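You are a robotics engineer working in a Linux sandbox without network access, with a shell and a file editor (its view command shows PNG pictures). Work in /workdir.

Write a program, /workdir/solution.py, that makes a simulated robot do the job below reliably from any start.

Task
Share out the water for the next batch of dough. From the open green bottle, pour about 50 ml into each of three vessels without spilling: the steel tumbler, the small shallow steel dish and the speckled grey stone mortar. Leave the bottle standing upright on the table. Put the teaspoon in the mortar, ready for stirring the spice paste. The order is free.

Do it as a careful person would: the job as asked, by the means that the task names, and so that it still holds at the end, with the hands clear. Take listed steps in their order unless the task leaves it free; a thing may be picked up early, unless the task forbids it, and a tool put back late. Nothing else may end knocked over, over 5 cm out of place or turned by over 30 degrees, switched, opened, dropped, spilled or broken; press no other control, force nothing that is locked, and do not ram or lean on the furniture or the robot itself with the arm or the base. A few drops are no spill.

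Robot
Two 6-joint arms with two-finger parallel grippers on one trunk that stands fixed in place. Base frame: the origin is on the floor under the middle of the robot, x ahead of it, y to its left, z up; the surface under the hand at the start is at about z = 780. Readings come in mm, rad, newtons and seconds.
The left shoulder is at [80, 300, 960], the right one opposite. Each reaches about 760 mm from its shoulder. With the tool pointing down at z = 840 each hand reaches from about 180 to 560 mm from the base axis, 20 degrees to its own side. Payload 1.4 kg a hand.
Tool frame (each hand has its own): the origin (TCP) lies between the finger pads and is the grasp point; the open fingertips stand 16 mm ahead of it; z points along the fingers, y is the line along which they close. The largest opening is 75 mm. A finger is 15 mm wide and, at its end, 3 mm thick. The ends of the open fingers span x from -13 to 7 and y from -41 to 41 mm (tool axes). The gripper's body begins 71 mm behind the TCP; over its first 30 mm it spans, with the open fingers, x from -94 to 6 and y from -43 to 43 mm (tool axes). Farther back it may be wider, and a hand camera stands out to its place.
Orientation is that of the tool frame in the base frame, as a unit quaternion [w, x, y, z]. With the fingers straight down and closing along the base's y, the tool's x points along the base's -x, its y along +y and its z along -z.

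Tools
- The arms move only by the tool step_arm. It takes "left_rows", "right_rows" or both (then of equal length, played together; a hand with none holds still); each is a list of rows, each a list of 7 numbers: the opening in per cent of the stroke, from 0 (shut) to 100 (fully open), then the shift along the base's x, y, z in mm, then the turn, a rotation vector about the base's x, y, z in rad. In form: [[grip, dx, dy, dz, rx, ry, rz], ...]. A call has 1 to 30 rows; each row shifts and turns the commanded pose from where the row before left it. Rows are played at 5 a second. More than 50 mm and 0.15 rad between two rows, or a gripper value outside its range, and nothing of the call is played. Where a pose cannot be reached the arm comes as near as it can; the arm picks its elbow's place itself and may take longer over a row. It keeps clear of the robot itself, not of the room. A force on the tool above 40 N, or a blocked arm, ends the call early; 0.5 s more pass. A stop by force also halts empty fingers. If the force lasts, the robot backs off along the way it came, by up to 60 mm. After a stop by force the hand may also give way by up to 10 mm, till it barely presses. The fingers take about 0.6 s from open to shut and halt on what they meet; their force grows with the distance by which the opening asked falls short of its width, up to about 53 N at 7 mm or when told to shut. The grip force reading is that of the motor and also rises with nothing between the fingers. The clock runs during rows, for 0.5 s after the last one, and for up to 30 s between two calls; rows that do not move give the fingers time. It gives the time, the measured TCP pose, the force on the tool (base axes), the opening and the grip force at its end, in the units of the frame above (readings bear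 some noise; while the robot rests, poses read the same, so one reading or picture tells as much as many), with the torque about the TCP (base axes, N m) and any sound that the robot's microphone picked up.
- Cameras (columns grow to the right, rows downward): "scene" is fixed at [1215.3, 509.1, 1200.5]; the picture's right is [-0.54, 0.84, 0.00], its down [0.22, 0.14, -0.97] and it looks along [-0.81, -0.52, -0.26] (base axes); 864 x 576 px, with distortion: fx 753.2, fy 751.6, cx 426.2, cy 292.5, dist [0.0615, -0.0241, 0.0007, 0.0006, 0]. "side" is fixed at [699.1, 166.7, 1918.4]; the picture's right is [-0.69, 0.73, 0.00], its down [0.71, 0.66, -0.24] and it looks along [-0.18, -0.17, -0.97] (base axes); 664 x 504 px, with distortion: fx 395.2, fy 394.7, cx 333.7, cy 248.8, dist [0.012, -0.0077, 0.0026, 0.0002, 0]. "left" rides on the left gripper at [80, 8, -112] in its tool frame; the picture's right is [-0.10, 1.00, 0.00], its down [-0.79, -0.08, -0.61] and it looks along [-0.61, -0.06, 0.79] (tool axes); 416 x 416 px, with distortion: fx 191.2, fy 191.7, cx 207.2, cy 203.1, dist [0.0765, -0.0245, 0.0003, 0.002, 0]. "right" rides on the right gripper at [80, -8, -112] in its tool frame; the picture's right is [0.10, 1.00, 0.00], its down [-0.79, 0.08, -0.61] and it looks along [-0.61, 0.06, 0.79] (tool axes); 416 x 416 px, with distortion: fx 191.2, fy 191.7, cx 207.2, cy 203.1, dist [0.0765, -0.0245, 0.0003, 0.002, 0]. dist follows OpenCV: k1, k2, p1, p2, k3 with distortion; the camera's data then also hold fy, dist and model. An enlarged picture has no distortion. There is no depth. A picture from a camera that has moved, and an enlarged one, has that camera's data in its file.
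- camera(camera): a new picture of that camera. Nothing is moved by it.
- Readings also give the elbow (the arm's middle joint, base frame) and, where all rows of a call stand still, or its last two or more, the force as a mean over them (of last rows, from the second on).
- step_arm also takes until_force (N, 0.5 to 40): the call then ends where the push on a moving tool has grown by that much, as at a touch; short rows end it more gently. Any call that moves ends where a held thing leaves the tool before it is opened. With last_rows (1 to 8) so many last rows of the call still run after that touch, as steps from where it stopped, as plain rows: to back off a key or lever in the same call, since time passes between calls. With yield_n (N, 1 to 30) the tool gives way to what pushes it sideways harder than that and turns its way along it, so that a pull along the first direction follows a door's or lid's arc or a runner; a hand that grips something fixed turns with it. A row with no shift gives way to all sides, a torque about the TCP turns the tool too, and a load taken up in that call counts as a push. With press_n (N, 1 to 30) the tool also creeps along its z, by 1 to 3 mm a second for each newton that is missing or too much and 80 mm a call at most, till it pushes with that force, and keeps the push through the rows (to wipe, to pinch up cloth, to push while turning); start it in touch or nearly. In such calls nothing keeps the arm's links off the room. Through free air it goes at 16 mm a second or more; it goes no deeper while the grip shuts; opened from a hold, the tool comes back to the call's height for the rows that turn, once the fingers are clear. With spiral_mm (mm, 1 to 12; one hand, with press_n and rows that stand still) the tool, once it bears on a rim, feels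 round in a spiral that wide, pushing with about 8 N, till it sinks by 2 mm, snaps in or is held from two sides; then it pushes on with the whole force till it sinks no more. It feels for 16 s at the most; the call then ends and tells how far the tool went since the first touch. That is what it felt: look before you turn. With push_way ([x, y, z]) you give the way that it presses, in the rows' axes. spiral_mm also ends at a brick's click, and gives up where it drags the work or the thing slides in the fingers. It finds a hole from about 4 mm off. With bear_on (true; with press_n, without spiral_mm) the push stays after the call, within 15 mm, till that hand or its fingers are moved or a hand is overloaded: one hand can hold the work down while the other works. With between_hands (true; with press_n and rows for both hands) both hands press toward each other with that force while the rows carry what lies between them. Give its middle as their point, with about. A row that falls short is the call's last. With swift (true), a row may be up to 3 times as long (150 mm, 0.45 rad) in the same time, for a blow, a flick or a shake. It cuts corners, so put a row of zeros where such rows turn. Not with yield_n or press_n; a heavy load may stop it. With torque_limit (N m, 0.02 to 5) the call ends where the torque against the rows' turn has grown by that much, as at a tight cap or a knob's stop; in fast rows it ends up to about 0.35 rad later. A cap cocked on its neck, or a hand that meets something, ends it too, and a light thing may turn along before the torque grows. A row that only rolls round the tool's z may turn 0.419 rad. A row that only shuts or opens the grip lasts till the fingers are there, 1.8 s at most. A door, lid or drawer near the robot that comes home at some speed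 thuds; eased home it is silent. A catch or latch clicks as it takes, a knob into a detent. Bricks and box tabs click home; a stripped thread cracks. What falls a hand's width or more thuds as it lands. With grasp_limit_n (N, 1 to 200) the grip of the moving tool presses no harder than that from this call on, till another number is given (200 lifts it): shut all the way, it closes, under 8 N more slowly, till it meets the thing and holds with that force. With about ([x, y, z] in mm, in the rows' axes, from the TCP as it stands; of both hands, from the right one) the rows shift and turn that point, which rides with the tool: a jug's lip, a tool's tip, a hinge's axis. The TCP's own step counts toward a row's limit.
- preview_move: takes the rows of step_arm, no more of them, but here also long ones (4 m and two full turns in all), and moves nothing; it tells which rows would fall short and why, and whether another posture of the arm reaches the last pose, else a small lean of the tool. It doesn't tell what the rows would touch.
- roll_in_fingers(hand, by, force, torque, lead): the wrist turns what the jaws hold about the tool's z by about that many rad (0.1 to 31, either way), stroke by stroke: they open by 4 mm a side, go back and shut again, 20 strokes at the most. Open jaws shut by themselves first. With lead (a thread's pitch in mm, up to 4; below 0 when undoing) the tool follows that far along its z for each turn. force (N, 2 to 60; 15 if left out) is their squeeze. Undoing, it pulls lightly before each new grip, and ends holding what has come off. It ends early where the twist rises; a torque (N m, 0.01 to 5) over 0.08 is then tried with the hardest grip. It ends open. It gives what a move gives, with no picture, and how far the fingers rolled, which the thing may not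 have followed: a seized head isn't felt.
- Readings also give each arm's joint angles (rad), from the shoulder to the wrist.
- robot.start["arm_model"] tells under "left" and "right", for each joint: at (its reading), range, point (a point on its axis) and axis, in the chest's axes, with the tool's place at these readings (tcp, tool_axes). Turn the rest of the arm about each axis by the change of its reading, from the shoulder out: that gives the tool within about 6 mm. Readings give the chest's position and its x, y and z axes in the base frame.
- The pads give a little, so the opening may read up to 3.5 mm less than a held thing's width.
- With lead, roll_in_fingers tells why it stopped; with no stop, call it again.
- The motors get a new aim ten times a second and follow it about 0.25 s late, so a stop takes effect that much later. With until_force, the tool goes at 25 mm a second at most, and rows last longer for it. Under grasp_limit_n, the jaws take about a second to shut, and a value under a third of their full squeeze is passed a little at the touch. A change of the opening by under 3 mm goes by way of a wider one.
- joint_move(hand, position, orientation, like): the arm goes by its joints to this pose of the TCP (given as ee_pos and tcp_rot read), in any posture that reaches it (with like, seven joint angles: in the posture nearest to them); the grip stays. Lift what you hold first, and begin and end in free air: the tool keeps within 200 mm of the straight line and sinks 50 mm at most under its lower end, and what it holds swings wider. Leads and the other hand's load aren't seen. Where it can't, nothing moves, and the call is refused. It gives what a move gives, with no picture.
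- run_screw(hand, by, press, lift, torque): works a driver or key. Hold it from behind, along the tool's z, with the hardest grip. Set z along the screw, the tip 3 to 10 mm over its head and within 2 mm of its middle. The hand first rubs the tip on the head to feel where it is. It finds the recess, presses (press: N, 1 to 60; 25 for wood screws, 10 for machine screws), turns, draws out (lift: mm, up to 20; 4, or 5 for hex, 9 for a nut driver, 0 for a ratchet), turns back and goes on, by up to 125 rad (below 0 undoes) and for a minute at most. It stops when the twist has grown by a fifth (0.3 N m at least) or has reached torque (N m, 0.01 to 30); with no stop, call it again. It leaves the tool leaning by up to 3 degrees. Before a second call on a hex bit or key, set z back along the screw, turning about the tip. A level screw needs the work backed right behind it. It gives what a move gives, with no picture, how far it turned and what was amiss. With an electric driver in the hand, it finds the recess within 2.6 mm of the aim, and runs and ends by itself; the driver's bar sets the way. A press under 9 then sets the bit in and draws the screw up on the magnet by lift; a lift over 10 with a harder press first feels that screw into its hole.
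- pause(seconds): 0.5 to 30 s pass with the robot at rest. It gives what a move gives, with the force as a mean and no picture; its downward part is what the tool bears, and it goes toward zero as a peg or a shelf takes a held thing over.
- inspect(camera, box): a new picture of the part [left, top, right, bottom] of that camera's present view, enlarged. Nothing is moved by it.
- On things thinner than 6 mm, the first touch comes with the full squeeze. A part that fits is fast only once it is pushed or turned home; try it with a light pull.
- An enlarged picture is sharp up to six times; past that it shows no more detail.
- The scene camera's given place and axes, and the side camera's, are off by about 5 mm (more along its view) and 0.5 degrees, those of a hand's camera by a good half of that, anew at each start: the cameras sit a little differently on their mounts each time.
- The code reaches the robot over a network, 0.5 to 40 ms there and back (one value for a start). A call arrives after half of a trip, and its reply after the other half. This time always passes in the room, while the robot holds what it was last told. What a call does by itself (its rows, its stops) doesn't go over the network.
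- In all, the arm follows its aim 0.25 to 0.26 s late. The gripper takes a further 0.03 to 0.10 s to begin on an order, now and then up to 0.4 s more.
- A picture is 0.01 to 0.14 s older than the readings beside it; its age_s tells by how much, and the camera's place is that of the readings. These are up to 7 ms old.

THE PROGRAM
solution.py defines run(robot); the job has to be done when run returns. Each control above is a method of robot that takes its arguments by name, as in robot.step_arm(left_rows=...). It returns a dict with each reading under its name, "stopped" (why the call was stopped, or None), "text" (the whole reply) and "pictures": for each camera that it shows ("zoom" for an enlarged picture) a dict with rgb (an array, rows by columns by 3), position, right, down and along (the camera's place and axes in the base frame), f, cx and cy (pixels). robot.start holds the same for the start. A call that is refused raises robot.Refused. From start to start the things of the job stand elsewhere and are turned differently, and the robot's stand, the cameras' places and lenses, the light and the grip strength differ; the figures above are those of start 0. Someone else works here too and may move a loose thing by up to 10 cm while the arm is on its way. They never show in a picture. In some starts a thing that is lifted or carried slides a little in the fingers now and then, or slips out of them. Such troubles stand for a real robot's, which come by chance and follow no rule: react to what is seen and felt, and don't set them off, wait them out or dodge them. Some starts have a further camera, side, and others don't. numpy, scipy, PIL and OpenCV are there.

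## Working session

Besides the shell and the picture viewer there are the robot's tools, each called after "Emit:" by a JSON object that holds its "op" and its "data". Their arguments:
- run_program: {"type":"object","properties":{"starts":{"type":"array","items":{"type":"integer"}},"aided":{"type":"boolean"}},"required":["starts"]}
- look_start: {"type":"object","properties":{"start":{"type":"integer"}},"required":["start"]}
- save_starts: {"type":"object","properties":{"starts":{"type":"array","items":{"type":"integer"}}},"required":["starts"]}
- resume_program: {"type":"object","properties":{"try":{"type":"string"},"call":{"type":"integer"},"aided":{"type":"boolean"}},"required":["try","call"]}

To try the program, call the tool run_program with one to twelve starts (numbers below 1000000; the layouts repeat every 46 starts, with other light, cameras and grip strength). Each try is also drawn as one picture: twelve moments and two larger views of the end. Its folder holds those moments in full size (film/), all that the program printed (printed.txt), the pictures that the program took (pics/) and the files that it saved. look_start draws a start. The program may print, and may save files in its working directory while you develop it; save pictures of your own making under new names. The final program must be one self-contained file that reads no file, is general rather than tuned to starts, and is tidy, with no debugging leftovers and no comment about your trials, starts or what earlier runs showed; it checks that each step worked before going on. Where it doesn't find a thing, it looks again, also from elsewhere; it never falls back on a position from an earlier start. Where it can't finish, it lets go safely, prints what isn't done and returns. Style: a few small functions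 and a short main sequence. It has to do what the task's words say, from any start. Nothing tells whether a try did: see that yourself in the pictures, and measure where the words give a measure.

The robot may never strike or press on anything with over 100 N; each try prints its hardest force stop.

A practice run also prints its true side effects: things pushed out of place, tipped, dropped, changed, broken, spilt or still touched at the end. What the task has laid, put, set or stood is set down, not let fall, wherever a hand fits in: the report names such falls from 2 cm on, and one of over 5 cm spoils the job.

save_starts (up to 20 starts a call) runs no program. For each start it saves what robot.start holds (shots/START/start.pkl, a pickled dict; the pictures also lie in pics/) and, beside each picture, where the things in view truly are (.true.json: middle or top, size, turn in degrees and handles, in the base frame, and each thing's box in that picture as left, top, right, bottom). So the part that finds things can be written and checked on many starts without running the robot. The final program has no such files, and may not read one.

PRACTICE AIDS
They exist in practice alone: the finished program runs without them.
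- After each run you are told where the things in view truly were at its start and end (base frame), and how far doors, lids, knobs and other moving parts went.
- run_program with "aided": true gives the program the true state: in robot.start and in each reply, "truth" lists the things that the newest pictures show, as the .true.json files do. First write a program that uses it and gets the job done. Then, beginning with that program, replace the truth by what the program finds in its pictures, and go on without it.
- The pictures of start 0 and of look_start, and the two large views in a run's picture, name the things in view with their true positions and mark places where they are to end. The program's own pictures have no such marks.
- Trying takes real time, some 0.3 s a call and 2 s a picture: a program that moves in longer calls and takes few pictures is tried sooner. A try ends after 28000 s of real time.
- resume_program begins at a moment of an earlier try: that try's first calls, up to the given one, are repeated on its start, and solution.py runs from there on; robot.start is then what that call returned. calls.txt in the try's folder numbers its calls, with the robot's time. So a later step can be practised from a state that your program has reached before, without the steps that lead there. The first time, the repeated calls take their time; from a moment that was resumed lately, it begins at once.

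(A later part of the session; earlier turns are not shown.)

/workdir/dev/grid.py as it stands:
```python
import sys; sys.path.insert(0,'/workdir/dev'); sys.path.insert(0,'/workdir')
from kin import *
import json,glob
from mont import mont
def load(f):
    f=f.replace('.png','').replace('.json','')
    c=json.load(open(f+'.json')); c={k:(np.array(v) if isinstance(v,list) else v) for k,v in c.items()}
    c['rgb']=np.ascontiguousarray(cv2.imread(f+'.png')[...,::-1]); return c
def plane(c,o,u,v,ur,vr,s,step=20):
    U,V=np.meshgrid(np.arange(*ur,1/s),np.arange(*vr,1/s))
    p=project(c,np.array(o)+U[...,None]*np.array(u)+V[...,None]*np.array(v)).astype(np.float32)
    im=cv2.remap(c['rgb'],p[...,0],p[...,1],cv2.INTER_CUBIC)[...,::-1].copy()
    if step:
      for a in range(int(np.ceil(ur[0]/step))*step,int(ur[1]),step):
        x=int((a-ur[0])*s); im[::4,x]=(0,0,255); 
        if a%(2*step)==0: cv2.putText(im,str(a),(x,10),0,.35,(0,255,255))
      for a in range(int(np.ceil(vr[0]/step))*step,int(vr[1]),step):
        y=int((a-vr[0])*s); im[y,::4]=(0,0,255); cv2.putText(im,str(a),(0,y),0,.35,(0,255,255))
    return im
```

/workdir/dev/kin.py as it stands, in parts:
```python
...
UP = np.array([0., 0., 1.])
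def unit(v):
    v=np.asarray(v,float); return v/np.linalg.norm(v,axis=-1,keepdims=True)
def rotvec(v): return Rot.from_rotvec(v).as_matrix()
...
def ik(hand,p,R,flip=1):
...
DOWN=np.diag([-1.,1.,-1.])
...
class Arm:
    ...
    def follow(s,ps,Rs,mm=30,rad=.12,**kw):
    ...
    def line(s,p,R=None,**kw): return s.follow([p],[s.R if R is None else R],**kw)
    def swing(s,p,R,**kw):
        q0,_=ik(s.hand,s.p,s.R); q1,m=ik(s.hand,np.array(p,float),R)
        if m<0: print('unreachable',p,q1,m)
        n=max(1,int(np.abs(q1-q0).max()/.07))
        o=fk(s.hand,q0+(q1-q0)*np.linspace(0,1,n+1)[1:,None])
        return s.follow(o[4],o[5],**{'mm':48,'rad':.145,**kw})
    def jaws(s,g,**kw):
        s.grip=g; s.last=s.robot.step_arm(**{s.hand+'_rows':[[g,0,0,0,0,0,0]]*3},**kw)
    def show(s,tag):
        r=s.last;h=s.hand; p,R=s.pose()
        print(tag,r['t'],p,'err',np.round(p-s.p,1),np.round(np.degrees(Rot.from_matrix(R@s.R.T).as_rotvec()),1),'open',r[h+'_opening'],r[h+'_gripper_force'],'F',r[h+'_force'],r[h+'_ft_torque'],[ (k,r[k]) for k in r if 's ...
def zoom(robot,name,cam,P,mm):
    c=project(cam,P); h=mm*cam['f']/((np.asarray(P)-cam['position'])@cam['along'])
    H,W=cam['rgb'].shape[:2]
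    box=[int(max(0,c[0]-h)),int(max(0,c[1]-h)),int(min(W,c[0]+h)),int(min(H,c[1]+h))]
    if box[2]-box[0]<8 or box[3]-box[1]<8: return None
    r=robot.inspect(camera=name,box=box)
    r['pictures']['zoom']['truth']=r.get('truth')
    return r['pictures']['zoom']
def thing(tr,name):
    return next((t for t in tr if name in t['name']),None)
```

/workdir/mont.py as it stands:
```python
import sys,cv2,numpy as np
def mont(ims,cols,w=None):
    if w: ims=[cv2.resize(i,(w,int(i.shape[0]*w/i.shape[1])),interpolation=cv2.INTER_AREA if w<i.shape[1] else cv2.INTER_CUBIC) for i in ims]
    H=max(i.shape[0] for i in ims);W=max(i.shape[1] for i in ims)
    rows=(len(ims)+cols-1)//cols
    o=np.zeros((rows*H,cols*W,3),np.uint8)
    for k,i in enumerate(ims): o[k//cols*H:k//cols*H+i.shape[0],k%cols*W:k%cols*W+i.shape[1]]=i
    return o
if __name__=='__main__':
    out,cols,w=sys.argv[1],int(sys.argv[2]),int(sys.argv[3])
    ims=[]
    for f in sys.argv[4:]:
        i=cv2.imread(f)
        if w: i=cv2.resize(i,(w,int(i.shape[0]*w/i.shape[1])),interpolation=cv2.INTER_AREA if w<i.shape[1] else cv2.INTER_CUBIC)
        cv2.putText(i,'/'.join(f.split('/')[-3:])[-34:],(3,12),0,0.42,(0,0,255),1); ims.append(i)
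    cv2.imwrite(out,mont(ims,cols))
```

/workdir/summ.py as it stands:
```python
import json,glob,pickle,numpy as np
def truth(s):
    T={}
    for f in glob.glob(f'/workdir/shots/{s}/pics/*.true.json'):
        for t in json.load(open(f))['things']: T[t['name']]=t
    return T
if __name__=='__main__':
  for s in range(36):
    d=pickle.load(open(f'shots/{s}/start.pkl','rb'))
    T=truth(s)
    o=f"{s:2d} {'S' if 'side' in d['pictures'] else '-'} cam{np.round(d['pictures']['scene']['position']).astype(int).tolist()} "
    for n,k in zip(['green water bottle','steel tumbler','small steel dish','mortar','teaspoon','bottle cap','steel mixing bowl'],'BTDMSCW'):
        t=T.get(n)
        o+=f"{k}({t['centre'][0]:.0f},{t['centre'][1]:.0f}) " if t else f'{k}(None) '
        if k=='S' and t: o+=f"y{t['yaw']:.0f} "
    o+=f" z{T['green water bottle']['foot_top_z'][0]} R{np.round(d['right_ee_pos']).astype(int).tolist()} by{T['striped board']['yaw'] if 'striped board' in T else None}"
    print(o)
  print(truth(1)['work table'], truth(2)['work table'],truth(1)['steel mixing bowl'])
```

View /workdir/v/a.png

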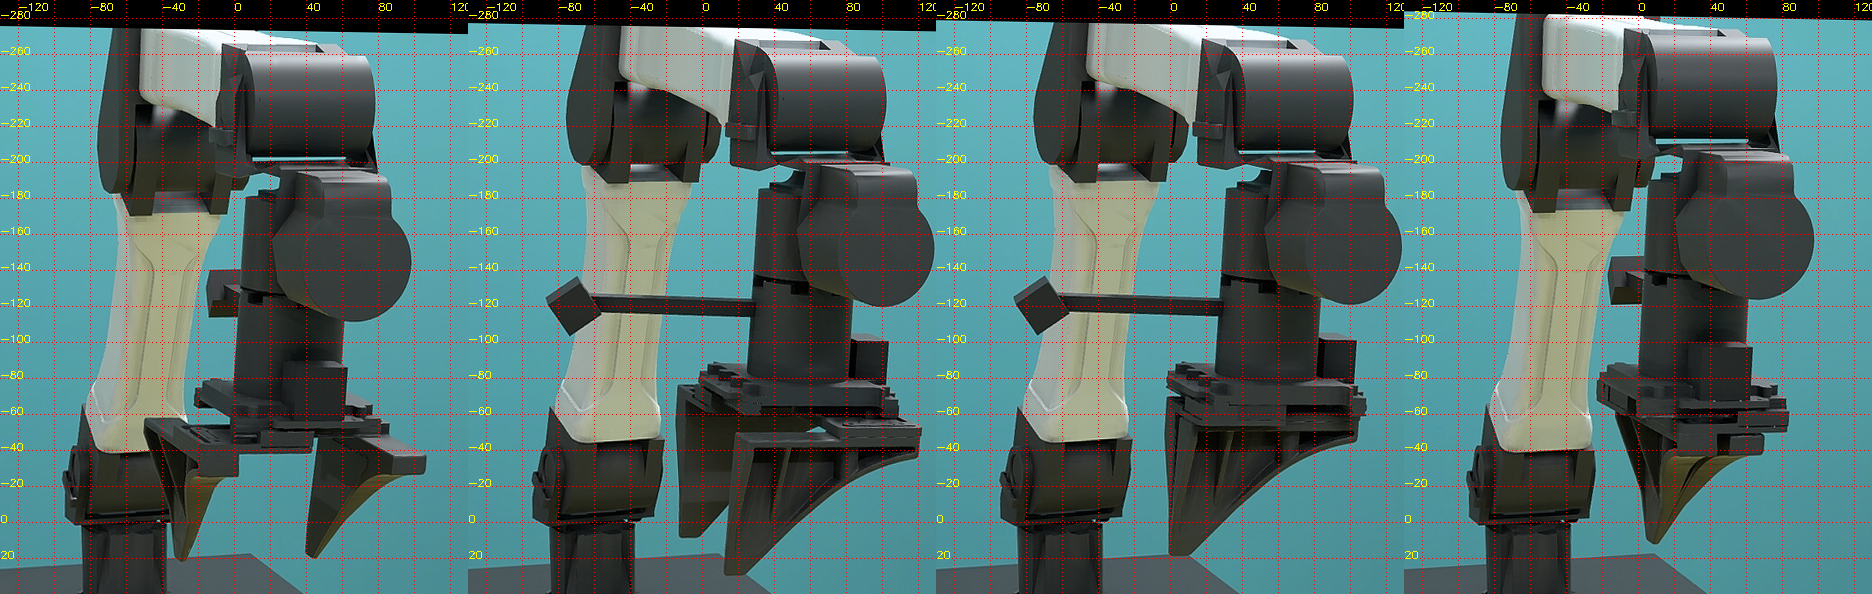

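```bash
cd /workdir; cat >> dev/kin.py <<'E'
def aim(yaw,pitch):
    return rotvec([0,0,yaw])@rotvec([0,pitch-np.pi/2,0])@DOWN
E
python3 - <<'E'
import sys; sys.path.insert(0,'dev')
from grid import *
from summ import truth
for s in range(36):
    T=truth(s); b=np.array(T['green water bottle']['centre']); b[2]=895
    out=f'{s:2d} {b[:2]} '
    for h in ('right','left'):
        ok=[]
        for y in range(-120,121,5):
            R=aim(np.radians(y),np.radians(6))
            P=b-np.array([0,30,65])[:,None]*R[:,2]
            q,m=ik(h,P,np.array([R]*3))
            if m.min()>.08: ok.append(y)
        seg=np.split(ok,np.where(np.diff(ok)>5)[0]+1) if ok else []
        out+=f"{h} {[(int(a[0]),int(a[-1])) for a in seg]} "
    print(out)
c=load('shots/1/pics/000_side'); c2=load('shots/4/pics/000_scene')
a=plane(c,[0,0,900],[1,0,0],[0,-1,0],(-200,400),(-500,500),0.9,50)
b=plane(c2,[130,0,900],[0,1,0],[0,0,-1],(-500,500),(-850,150),0.9,50)
cv2.imwrite('v/a.png',np.hstack([a,b]))
E
```

```text
 0 [ 320. -188.] right [] left [(-120, 0)] 
 1 [ 308. -183.] right [] left [(-120, -5)] 
 2 [ 711. -112.] right [(-40, 70)] left [] 
 3 [ 438. -166.] right [(-30, 0), (40, 70)] left [(-115, 10)] 
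 4 [ 308. -184.] right [] left [(-120, -5)] 
 5 [ 488. -239.] right [(-45, -5), (20, 60)] left [(-105, 0)] 
 6 [ 425. -228.] right [(-35, -15), (40, 60)] left [(-115, 5)] 
 7 [ 275. -125.] right [] left [(-120, -5)] 
 8 [ 540. -167.] right [(-40, 75)] left [(-100, 15)] 
 9 [ 344. -145.] right [(-10, -10), (65, 70)] left [(-115, 0)] 
10 [424. -82.] right [(-20, 15), (45, 85)] left [(-105, 15)] 
11 [411. -15.] right [(-15, 95)] left [(-100, 15)] 
12 [ 432. -223.] right [(-35, -15), (40, 60)] left [(-115, 5)] 
13 [ 331. -145.] right [(-10, -10), (70, 70)] left [(-120, 0)] 
14 [ 452. -117.] right [(-30, 10), (40, 80)] left [(-110, 15)] 
15 [ 472. -185.] right [(-35, 0), (30, 70)] left [(-110, 15)] 
16 [ 438. -232.] right [(-40, -15), (35, 60)] left [(-115, 5)] 
17 [347. 252.] right [(0, 120)] left [] 
18 [ 286. -134.] right [] left [(-120, -5)] 
19 [ 367. -118.] right [(-15, 0), (65, 75)] left [(-115, 5)] 
20 [ 441. -129.] right [(-30, 5), (40, 75)] left [(-110, 15)] 
21 [366. -75.] right [(-10, 10), (65, 85)] left [(-110, 5)] 
22 [ 465. -183.] right [(-35, 0), (35, 70)] left [(-115, 15)] 
23 [ 297. -139.] right [] left [(-120, -5)] 
24 [ 284. -183.] right [] left [(-120, -5)] 
25 [ 398. -225.] right [(-30, -20), (45, 55)] left [(-120, 5)] 
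26 [ 411. -142.] right [(-25, 0), (50, 75)] left [(-115, 10)] 
27 [ 427. -229.] right [(-35, -15), (40, 60)] left [(-115, 5)] 
28 [ 279. -174.] right [] left [(-120, -5)] 
29 [ 400. -210.] right [(-30, -20), (50, 60)] left [(-120, 5)] 
30 [ 404. -205.] right [(-30, -15), (45, 60)] left [(-120, 5)] 
31 [294. -70.] right [(5, 10), (80, 85)] left [(-110, -70), (-45, -5)] 
32 [325. -86.] right [(-5, 5), (75, 80)] left [(-110, 0)] 
33 [ 401. -175.] right [(-25, -10), (50, 65)] left [(-115, 10)] 
34 [ 441. -154.] right [(-30, 0), (40, 70)] left [(-110, 10)] 
35 [ 529. -167.] right [(-40, 75)] left [(-105, 15)] 
```

View /workdir/v/a.png

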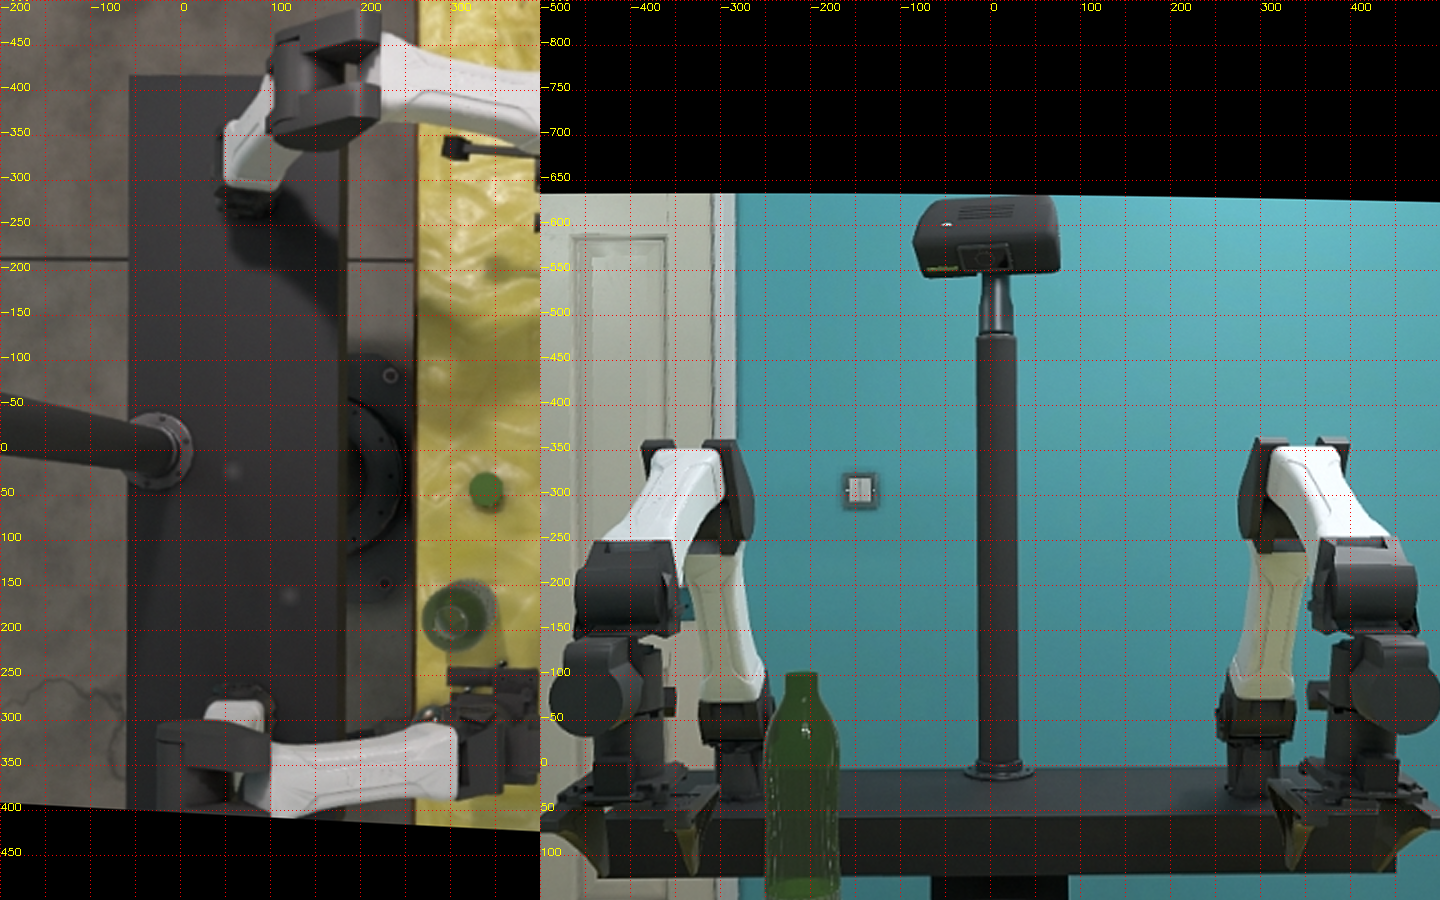

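```bash
cd /workdir; cat > dev/e3.py <<'E'
import pickle
def bottle_R(psi,th,phi): return rotvec([0,0,psi])@rotvec([0,th,0])@rotvec([0,0,phi])
def look_at(eye,P,hand):
    best=None
    for roll in np.radians(np.arange(-180,180,15)):
        a=unit(np.array(P,float)-eye); r=unit(np.cross(a,UP)); d=np.cross(a,r)
        C=np.stack([r,d,a],1)@rotvec([0,0,roll])
        s=1 if hand=='left' else -1
        Ct=np.array([[-.1*s,.995,0],[-.79,-.08*s,-.61],[-.61,-.06*s,.79]]).T
        U,_,V=np.linalg.svd(Ct); Ct=U@V
        R=C@rotvec([-.35,0,0])@Ct.T; p=eye-R@[80,8*s,-112]
        q,m=ik(hand,p,R)
        if best is None or m-.2*abs(roll)>best[0]: best=(m-.2*abs(roll),p,R)
    return best[1:]
def run(robot):
    P=robot.start['pictures']; tr=robot.start['truth']
    b=np.array(thing(tr,'water bottle')['centre']); b[2]=780
    A=Arm(robot,'right'); L=Arm(robot,'left')
    al=np.radians(6); H=112
    R=aim(np.radians(0),al); g=b+[0,0,H]
    A.line(A.p+[-40,0,120]); A.swing(g-90*R[:,2]+[0,0,100],R); A.line(g-65*R[:,2]); A.show('pre')
    def pics(tag,C,mm=150):
        r=robot.camera(camera='right'); 
        z=zoom(robot,'scene',P['scene'],C,mm)
        t=thing(z['truth'],'water bottle'); print(tag,t)
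    pics('pre',b+[0,0,127])
    A.line(g-30*R[:,2],mm=10); A.show('mid'); pics('mid',b+[0,0,127])
    A.line(g+3*R[:,2],mm=8); A.show('at'); pics('at',b+[0,0,127])
    A.jaws(0,grasp_limit_n=30); A.show('shut'); pics('shut',b+[0,0,127])
    A.line(A.p+[0,0,130],mm=15); A.show('up'); pics('up',b+[0,0,257])
    robot.inspect(camera='right',box=[100,0,316,200])
    G=aim(0,al); off=np.array([3,0,H])
    m=np.array(thing(tr,'mortar')['centre']); lip=np.array([m[0]+0,m[1]+10,780+115])
    psi,phi=np.radians(-90),np.radians(75)
    def pose(th):
        B=bottle_R(psi,np.radians(th),phi)
        l=lip+[0,0,np.interp(th,[0,60,85],[250,110,0])]
        c=l-bottle_R(psi,np.radians(th),0)@[16.3,0,254]
        return c+B@off,B@G
    L.line(L.p+[0,0,100]); L.swing(*look_at(np.array([300.,50,1150]),lip,'left')); L.show('look')
    A.swing(*pose(0)); A.follow(*zip(*[pose(t) for t in range(5,81,5)])); A.show('80')
    lc=robot.camera(camera='left')['pictures']['left']
    for th in [80,83,85,87,88,89,90,91,92,93,94,96]:
        A.line(*pose(th),rad=.02); A.last=robot.pause(seconds=1); A.show(th)
        pics(th,lip+[0,70,0],170)
        zoom(robot,'left',lc,lip+[0,40,0],130)
        if th in(88,92,96): zoom(robot,'side',P['side'],lip+[0,70,0],170)
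    A.follow(*zip(*[pose(t) for t in range(90,-1,-5)])); A.show('0'); pics(0,A.p)
    robot.inspect(camera='right',box=[100,0,316,200])
    A.swing(g+3*R[:,2]+[0,0,130],R); A.line(g+3*R[:,2]+[0,0,10],mm=20); A.line(g+3*R[:,2],mm=4); A.show('down'); A.jaws(100); A.line(g-65*R[:,2],mm=10)
    pics('end',b+[0,0,40],50)
E
cat dev/kin.py dev/e3.py > solution.py
```

```text
(no output)
```

Emit:
{"op": "run_program", "data": {"starts": [35], "aided": true}}

```text
start 35: the program ran to its end; ended at 76 s after 98 calls; force stops 0; side effects: none; picture: runs/006_start35/film.png
truly, at the start (base frame, mm): green water bottle middle [529.0, -167.0, 907.0], turned 78.0 degrees; steel tumbler middle [575.0, -54.0, 828.0], turned 10.0 degrees; small steel dish middle [360.0, 43.0, 795.0], turned 65.0 degrees; mortar middle [487.0, -520.0, 825.0], turned -38.0 degrees; work table top [805.0, 300.0, 780.0], turned -90.0 degrees; teaspoon middle [322.0, -197.0, 787.0], turned 95.0 degrees; bottle cap middle [330.0, -90.0, 789.0], turned -90.0 degrees; striped board middle [672.0, 309.0, 788.0], turned -73.0 degrees; hanging ring middle [622.0, 463.0, 785.0], turned to -0.4 degrees (shut -1.0, open 100.0); dough strand middle [710.0, 305.0, 798.0]; kitchen scale tare button middle [654.0, -505.0, 799.0], slid to -0.0 (shut 0.0, open 2.0); kitchen scale middle [740.0, -450.0, 789.0], turned -90.0 degrees; dough scrap middle [726.0, 34.0, 794.0]; dough lump middle [780.0, 88.0, 812.0]; dough ring middle [824.0, 369.0, 786.0]; dough ring middle [828.0, 344.0, 786.0]
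truly, at the end (base frame, mm): green water bottle middle [525.0, -171.0, 907.0], turned 76.0 degrees; steel tumbler middle [575.0, -54.0, 828.0], turned 10.0 degrees; small steel dish middle [360.0, 43.0, 795.0], turned 65.0 degrees; mortar middle [484.0, -535.0, 825.0], turned -35.0 degrees; work table top [805.0, 300.0, 780.0], turned -90.0 degrees; teaspoon middle [322.0, -197.0, 787.0], turned 95.0 degrees; bottle cap middle [330.0, -90.0, 789.0], turned -90.0 degrees; dough scrap middle [726.0, 34.0, 794.0]; steel mixing bowl middle [785.0, 48.0, 821.0], turned -90.0 degrees; kitchen scale tare button middle [654.0, -505.0, 799.0], slid to -0.0 (shut 0.0, open 2.0); kitchen scale middle [740.0, -450.0, 789.0], turned -90.0 degrees; dough lump middle [780.0, 88.0, 812.0]
truly, parts that move: hanging ring turns from -1 (shut) to 100 (open) degrees: -0.4 at the start, -0.4 to -0.4 on the way, -0.4 at the end; kitchen scale tare button slides from 0 (shut) to 2 (open) mm: -0 at the start, -0 to -0 on the way, -0 at the end
] err [-1.9  3.2 -9.2] [-1.3  0.9  0.6] open 70.0 25.5 F [0.6, 2.1, -4.5] [-0.31, -0.09, -0.07] []
89 {'name': 'green water bottle', 'centre': [484.0, -379.0, 889.0], 'size': [73.0, 71.0, 254.0], 'yaw': 2.0, 'tilt': 86, 'foot_top_z': [831.0, 946.0]}
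90 49.5 [ 487.7 -364.8  900.8] err [-2.2  3.2 -9.7] [-1.2  1.1  0.6] open 70.0 25.6 F [1.2, 2.4, -4.1] [-0.29, -0.1, -0.1] []
90 {'name': 'green water bottle', 'centre': [484.0, -379.0, 890.0], 'size': [73.0, 71.0, 254.0], 'yaw': 0.0, 'tilt': 87, 'foot_top_z': [835.0, 945.0]}
91 52.0 [ 487.7 -365.2  902.9] err [ -2.2   3.1 -10.1] [-1.   1.3  0.6] open 70.0 25.3 F [0.5, 0.8, -4.3] [-0.27, -0.09, -0.11] []
91 {'name': 'green water bottle', 'centre': [484.0, -379.0, 892.0], 'size': [73.0, 71.0, 254.0], 'yaw': -3.0, 'tilt': 88, 'foot_top_z': [839.0, 945.0]}
92 54.5 [ 487.5 -365.3  904.8] err [ -2.4   3.3 -10.7] [-0.8  1.4  0.5] open 70.0 25.9 F [0.5, 1.9, -4.0] [-0.29, -0.05, -0.09] []
92 {'name': 'green water bottle', 'centre': [484.0, -380.0, 893.0], 'size': [73.0, 71.0, 254.0], 'yaw': -5.0, 'tilt': 89, 'foot_top_z': [843.0, 944.0]}
93 57.0 [ 486.8 -365.6  906.7] err [ -3.1   3.4 -11.2] [-0.8  1.5  0.5] open 70.0 25.6 F [0.6, 2.3, -4.1] [-0.21, -0.12, -0.13] []
93 {'name': 'green water bottle', 'centre': [483.0, -380.0, 895.0], 'size': [73.0, 71.0, 254.0], 'yaw': -7.0, 'tilt': 90, 'foot_top_z': [845.0, 945.0]}
94 59.4 [ 487.3 -366.1  909.1] err [ -2.6   3.3 -11.3] [-0.4  1.8  0.4] open 70.0 26.0 F [0.6, 2.0, -3.7] [-0.19, -0.06, -0.14] []
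94 {'name': 'green water bottle', 'centre': [484.0, -380.0, 897.0], 'size': [73.0, 71.0, 254.0], 'yaw': -9.0, 'tilt': 92, 'foot_top_z': [844.0, 950.0]}
96 62.1 [ 486.7 -367.1  913.3] err [ -3.2   3.3 -12. ] [-0.4  1.7  0.4] open 69.9 25.3 F [0.1, 1.7, -3.6] [-0.14, -0.09, -0.04] []
96 {'name': 'green water bottle', 'centre': [483.0, -382.0, 900.0], 'size': [73.0, 71.0, 254.0], 'yaw': -13.0, 'tilt': 94, 'foot_top_z': [842.0, 958.0]}
0 66.7 [ 484.2 -458.3  957.9] err [ -5.7  36.2 -45.1] [8.  6.3 5.6] open 69.9 27.2 F [0.3, 7.2, -5.9] [0.33, -0.09, -0.2] []
0 {'name': 'green water bottle', 'centre': [479.0, -451.0, 963.0], 'size': [73.0, 71.0, 254.0], 'yaw': 68.0, 'tilt': 10, 'foot_top_z': [829.0, 1096.0]}
down 72.9 [ 533.4 -167.5  901.7] err [ 1.4 -0.5 10. ] [ 0.4 -1.4 -0.1] open 69.9 27.6 F [-4.3, -1.3, 4.7] [0.0, 0.21, 0.05] []
end {'name': 'green water bottle', 'centre': [525.0, -171.0, 907.0], 'size': [73.0, 71.0, 254.0], 'yaw': 76.0, 'tilt': 0, 'foot_top_z': [780.0, 1034.0]}
```

```bash
cd /workdir; d=$(ls -d runs/* | tail -1); cut -c1-260 $d/printed.txt | head -30; ls $d/pics/*.png | xargs -n1 basename | tr '\n' ' '
```

```text
pre 10.4 [ 464.3 -168.5  897.8] err [-0.1 -1.5 -1. ] [ 0.1  0.2 -0.2] open 75.0 0.0 F [-3.4, -0.6, 4.2] [-0.03, 0.1, -0.04] []
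pre {'name': 'green water bottle', 'centre': [529.0, -167.0, 907.0], 'size': [73.0, 71.0, 254.0], 'yaw': 78.0, 'tilt': 0, 'foot_top_z': [780.0, 1034.0]}
mid 11.9 [ 498.2 -166.1  898.5] err [-1.   0.9  3.4] [ 0.6 -0.6 -0.3] open 75.0 0.0 F [-4.1, -1.5, 3.7] [0.03, -0.04, -0.02] []
mid {'name': 'green water bottle', 'centre': [529.0, -167.0, 907.0], 'size': [73.0, 71.0, 254.0], 'yaw': 78.0, 'tilt': 0, 'foot_top_z': [780.0, 1034.0]}
at 13.6 [ 530.4 -167.8  895.3] err [-1.6 -0.8  3.6] [ 0.5 -0.7 -0.2] open 75.0 0.1 F [-1.0, 0.7, 0.9] [0.06, -0.08, -0.07] []
at {'name': 'green water bottle', 'centre': [529.0, -167.0, 907.0], 'size': [73.0, 71.0, 254.0], 'yaw': 79.0, 'tilt': 0, 'foot_top_z': [780.0, 1034.0]}
shut 15.2 [ 530.7 -167.4  895.2] err [-1.3 -0.4  3.5] [ 0.5 -0.6 -0.2] open 71.1 26.6 F [-2.1, -0.9, 0.9] [0.07, 0.03, -0.01] []
shut {'name': 'green water bottle', 'centre': [529.0, -165.0, 908.0], 'size': [73.0, 71.0, 254.0], 'yaw': 78.0, 'tilt': 2, 'foot_top_z': [780.0, 1036.0]}
up 18.2 [ 527.5 -168.3  994.6] err [ -4.5  -1.3 -27.1] [-1.5  4.1  0.2] open 70.4 25.8 F [1.4, 0.6, -3.4] [0.01, -0.05, 0.0] []
up {'name': 'green water bottle', 'centre': [522.0, -165.0, 1005.0], 'size': [73.0, 71.0, 254.0], 'yaw': 79.0, 'tilt': 5, 'foot_top_z': [874.0, 1136.0]}
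look 24.1 [ 306.9  -85.3 1116.1] err [ 1.2 -1.4 -1.5] [0.4 0.9 0.4] open 75.0 0.0 F [2.3, -4.9, 4.3] [0.07, 0.13, -0.07] []
80 31.6 [ 486.3 -367.5  893.9] err [ -3.6  -0.  -13.7] [-0.3  3.1 -0.4] open 70.0 26.0 F [-2.2, 1.7, 1.9] [-0.15, 0.04, -0.11] []
80 34.0 [ 486.1 -367.4  893.5] err [ -3.8   0.1 -14.1] [-0.2  3.1 -0.4] open 70.0 25.6 F [0.3, 0.4, -0.2] [-0.09, 0.02, -0.04] []
80 {'name': 'green water bottle', 'centre': [481.0, -381.0, 886.0], 'size': [73.0, 71.0, 254.0], 'yaw': 15.0, 'tilt': 78, 'foot_top_z': [811.0, 962.0]}
83 36.8 [ 486.6 -366.   889.3] err [ -3.3   1.2 -12.6] [-0.2  2.7 -0.3] open 70.0 26.1 F [-1.0, 0.4, 1.4] [-0.08, 0.11, -0.06] []
83 {'name': 'green water bottle', 'centre': [482.0, -380.0, 881.0], 'size': [73.0, 71.0, 254.0], 'yaw': 10.0, 'tilt': 81, 'foot_top_z': [812.0, 950.0]}
85 39.5 [ 487.9 -364.8  891.6] err [-2.   2.4 -6.5] [-1.   1.1  0.2] open 70.0 25.7 F [-0.7, 0.9, 2.0] [-0.2, 0.13, -0.15] []
85 {'name': 'green water bottle', 'centre': [484.0, -378.0, 883.0], 'size': [73.0, 71.0, 254.0], 'yaw': 8.0, 'tilt': 82, 'foot_top_z': [817.0, 949.0]}
87 42.1 [ 488.5 -364.4  894.7] err [-1.4  3.  -8.4] [-1.4  1.1  0.4] open 70.0 25.6 F [-0.2, 1.3, -2.6] [-0.35, -0.07, -0.07] []
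87 {'name': 'green water bottle', 'centre': [484.0, -378.0, 885.0], 'size': [73.0, 71.0, 254.0], 'yaw': 6.0, 'tilt': 84, 'foot_top_z': [823.0, 947.0]}
88 44.6 [ 488.5 -364.5  897. ] err [-1.4  3.  -8.6] [-1.2  1.   0.5] open 70.0 26.0 F [0.0, 1.7, -3.5] [-0.38, 0.0, -0.15] []
88 {'name': 'green water bottle', 'centre': [485.0, -379.0, 887.0], 'size': [73.0, 71.0, 254.0], 'yaw': 4.0, 'tilt': 85, 'foot_top_z': [827.0, 947.0]}
89 47.1 [ 488.  -364.6  898.8] err [-1.9  3.2 -9.2] [-1.3  0.9  0.6] open 70.0 25.5 F [0.6, 2.1, -4.5] [-0.31, -0.09, -0.07] []
89 {'name': 'green water bottle', 'centre': [484.0, -379.0, 889.0], 'size': [73.0, 71.0, 254.0], 'yaw': 2.0, 'tilt': 86, 'foot_top_z': [831.0, 946.0]}
90 49.5 [ 487.7 -364.8  900.8] err [-2.2  3.2 -9.7] [-1.2  1.1  0.6] open 70.0 25.6 F [1.2, 2.4, -4.1] [-0.29, -0.1, -0.1] []
90 {'name': 'green water bottle', 'centre': [484.0, -379.0, 890.0], 'size': [73.0, 71.0, 254.0], 'yaw': 0.0, 'tilt': 87, 'foot_top_z': [835.0, 945.0]}
91 52.0 [ 487.7 -365.2  902.9] err [ -2.2   3.1 -10.1] [-1.   1.3  0.6] open 70.0 25.3 F [0.5, 0.8, -4.3] [-0.27, -0.09, -0.11] []
91 {'name': 'green water bottle', 'centre': [484.0, -379.0, 892.0], 'size': [73.0, 71.0, 254.0], 'yaw': -3.0, 'tilt': 88, 'foot_top_z': [839.0, 945.0]}
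92 54.5 [ 487.5 -365.3  904.8] err [ -2.4   3.3 -10.7] [-0.8  1.4  0.5] open 70.0 25.9 F [0.5, 1.9, -4.0] [-0.29, -0.05, -0.09] []
92 {'name': 'green water bottle', 'centre': [484.0, -380.0, 893.0], 'size': [73.0, 71.0, 254.0], 'yaw': -5.0, 'tilt': 89, 'foot_top_z': [843.0, 944.0]}
000_left.png 000_right.png 000_scene.png 000_side.png 006_right.png 007_zoom.png 009_right.png 010_zoom.png 013_right.png 014_zoom.png 016_right.png 017_zoom.png 019_right.png 020_zoom.png 021_zoom.png 028_left.png 032_right.png 033_zoom.png 034_zoom.png 037_right.png 038_zoom.png 039_zoom.png 043_right.png 044_zoom.png 045_zoom.png 048_right.png 049_zoom.png 050_zoom.png 054_right.png 055_zoom.png 056_zoom.png 057_zoom.png 060_right.png 061_zoom.png 062_zoom.png 065_right.png 066_zoom.png 068_zoom.png 071_right.png 072_zoom.png 073_zoom.png 076_right.png 077_zoom.png 078_zoom.png 079_zoom.png 083_right.png 084_zoom.png 085_zoom.png 088_right.png 089_zoom.png 090_zoom.png 094_right.png 095_zoom.png 096_zoom.png 097_zoom.png 100_right.png 101_zoom.png 102_zoom.png 109_right.png 110_zoom.png 
```

```bash
cd /workdir; d=runs/006_start35; grep -n STOP $d/printed.txt; python3 mont.py v/a.png 4 416 $d/pics/{006,013,016,019,032,060,076,088,094,100,109}_right.png $d/pics/021_zoom.png;  python3 mont.py v/b.png 4 480 $d/pics/{034,062,073,078,085,090,096,102,033,077,095,101}_zoom.png
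```

```text
(no output)
```

View /workdir/v/a.png

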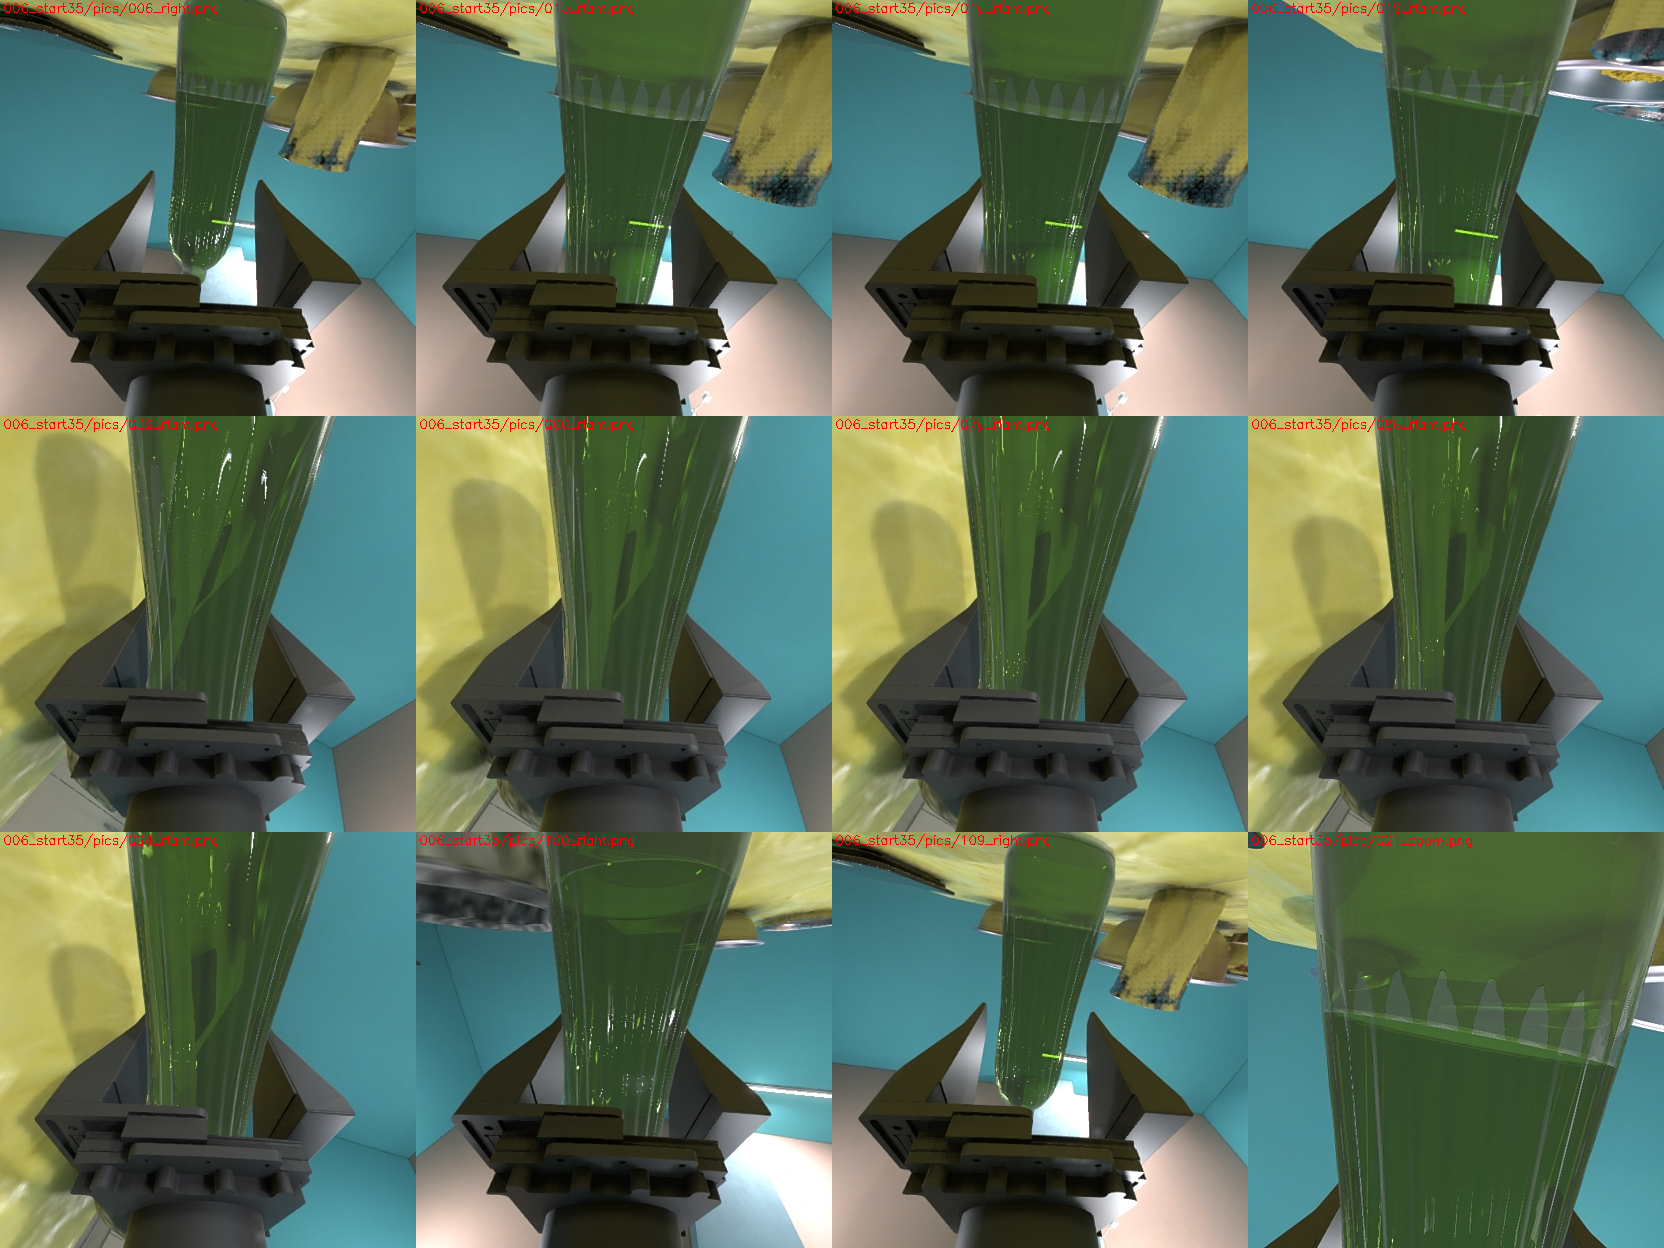

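View /workdir/v/b.png

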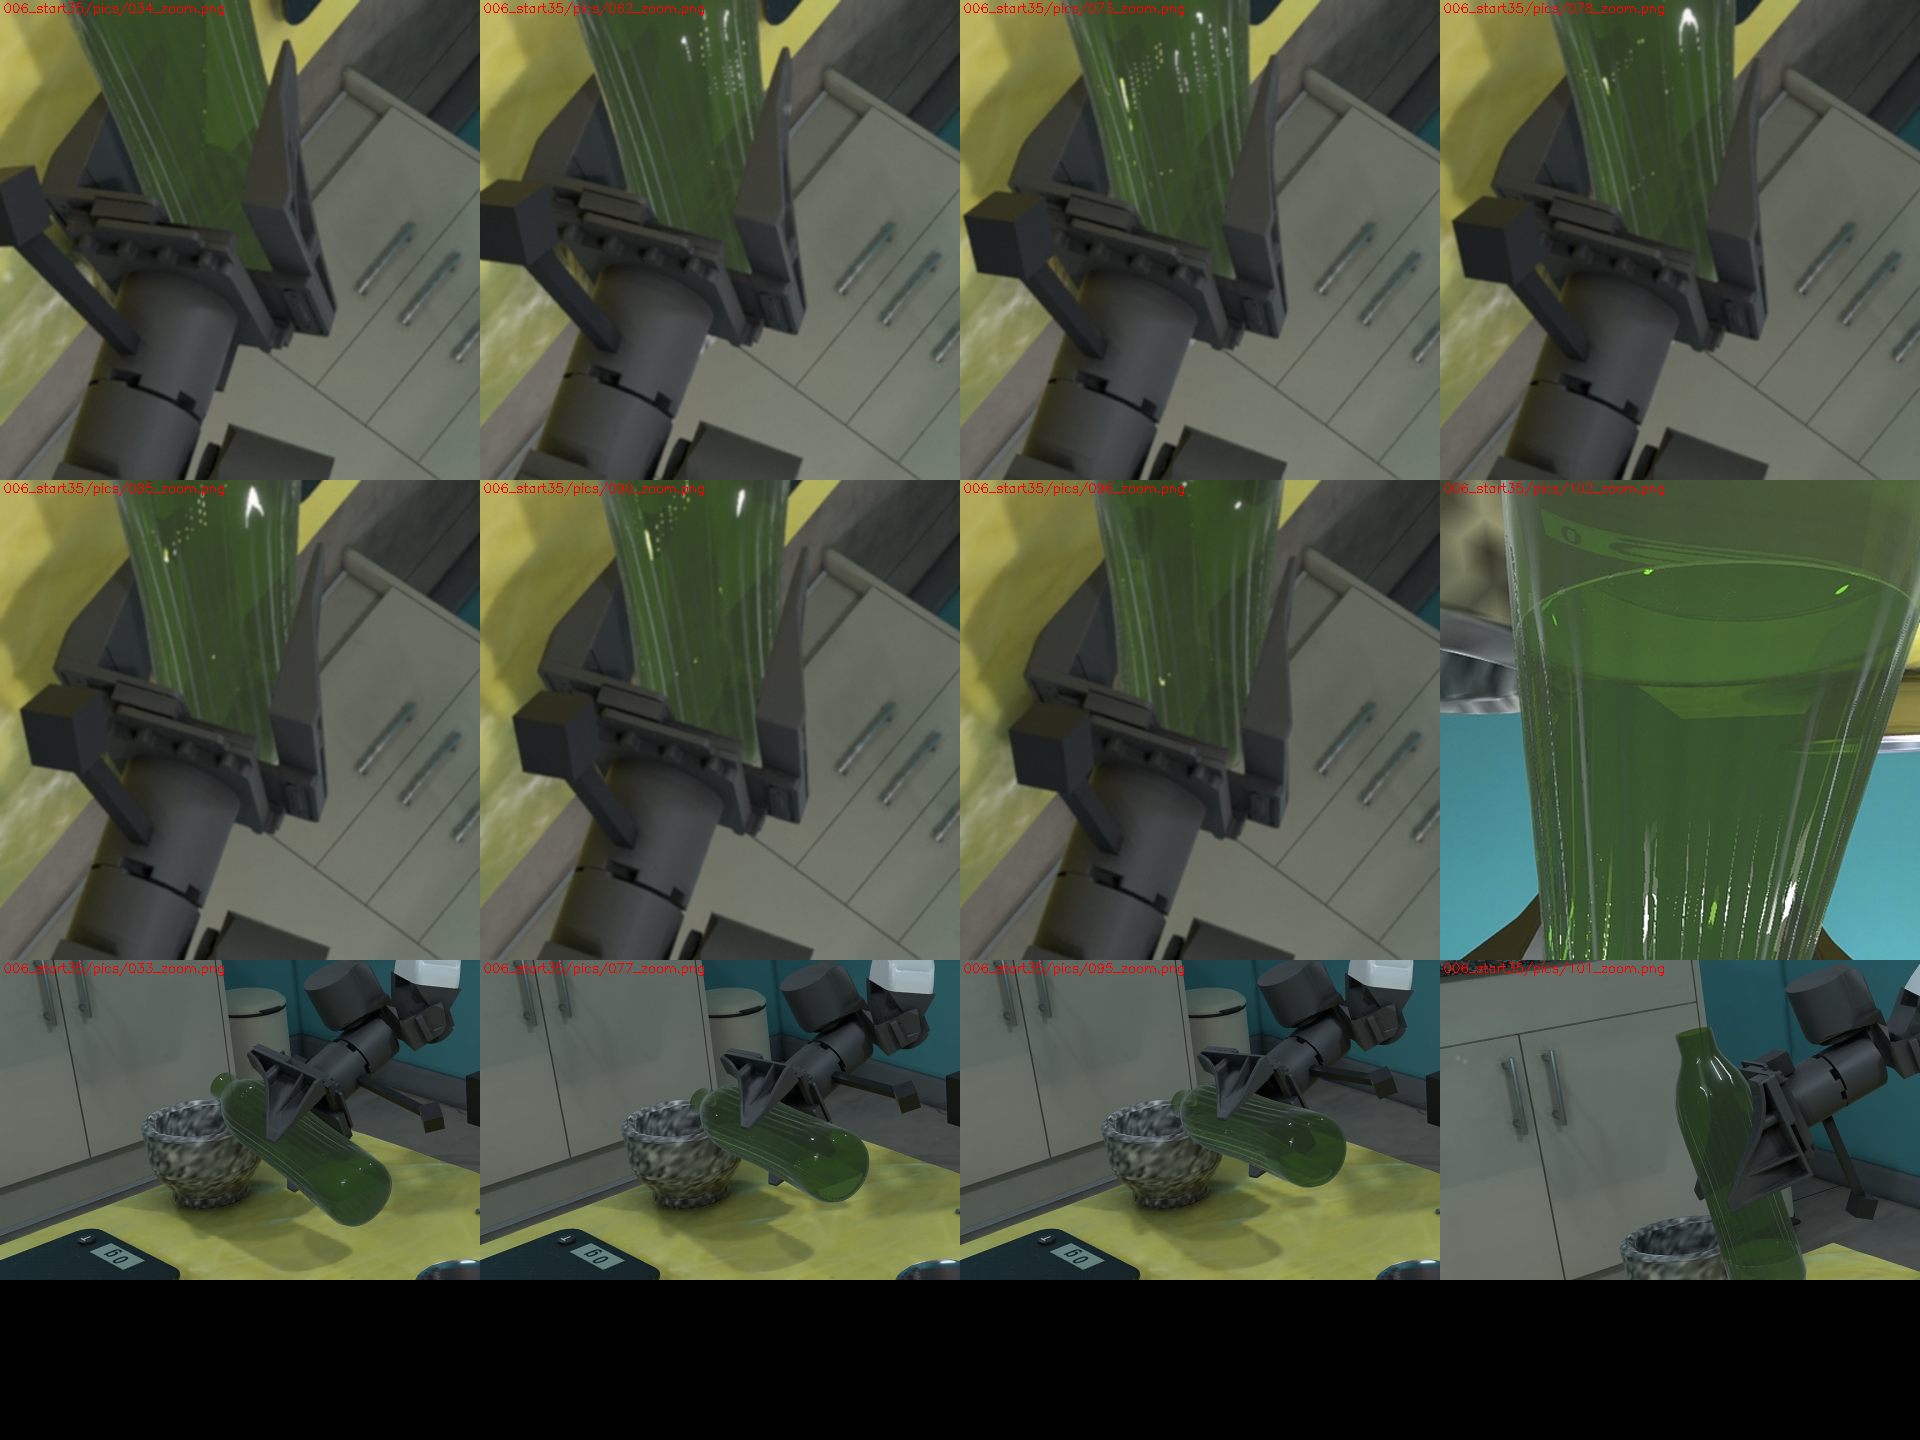

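```bash
cd /workdir; python3 - <<'E'
s=open('dev/e3.py').read()
head=s[:s.index('def run')]
open('dev/util.py','w').write(head)
E
cat > dev/e4.py <<'E'
def run(robot):
    P=robot.start['pictures']; tr=robot.start['truth']
    b=np.array(thing(tr,'water bottle')['centre']); b[2]=780
    A=Arm(robot,'right'); L=Arm(robot,'left')
    al=np.radians(6); H=112
    R=aim(np.radians(0),al); g=b+[0,0,H]
    A.line(A.p+[-40,0,120]); A.swing(g-90*R[:,2]+[0,0,100],R); A.line(g-65*R[:,2]); A.show('pre')
    A.line(g+3*R[:,2],mm=8); A.show('at')
    A.jaws(0,grasp_limit_n=30); A.show('shut')
    A.line(A.p+[0,0,160],mm=15); A.show('up')
    def level(tag):
        A.last=robot.pause(seconds=1.5)
        z=zoom(robot,'scene',P['scene'],A.pose()[0]-[0,0,80],60); print(tag,thing(z['truth'],'water bottle'))
        robot.inspect(camera='right',box=[100,0,316,200])
    level('first'); home=A.p.copy(),A.R.copy()
    G=aim(0,al); off=np.array([3,0,H])
    m=np.array(thing(tr,'mortar')['centre']); lip=np.array([m[0]-10,m[1]+10,780+140])
    psi,phi=np.radians(-45),np.radians(50)
    def pose(th):
        B=bottle_R(psi,np.radians(th),phi)
        l=lip+[0,0,np.interp(th,[0,30,85],[280,220,0])]
        c=l-bottle_R(psi,np.radians(th),0)@[16.3,0,254]
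        return c+B@off,B@G
    A.swing(*pose(0)); A.follow(*zip(*[pose(t) for t in range(5,86,5)])); A.show('85')
    for th in [88,90,92,93,94,95,96,97,98]:
        A.line(*pose(th),rad=.02); A.show(th)
        z=zoom(robot,'scene',P['scene'],lip-[0,0,30],70); print(thing(z['truth'],'water bottle'))
        A.last=robot.pause(seconds=4);
        z=zoom(robot,'scene',P['scene'],lip-[0,0,30],70)
        zoom(robot,'side',P['side'],lip-[0,0,50],90)
        if th==96: print(A.last['text'])
    A.follow(*zip(*[pose(t) for t in range(95,-1,-5)])); A.show('0')
    A.swing(*home); level('after')
    zoom(robot,'side',P['side'],lip-[0,0,50],90)
E
cat dev/kin.py dev/util.py dev/e4.py > solution.py
```

```text
(no output)
```

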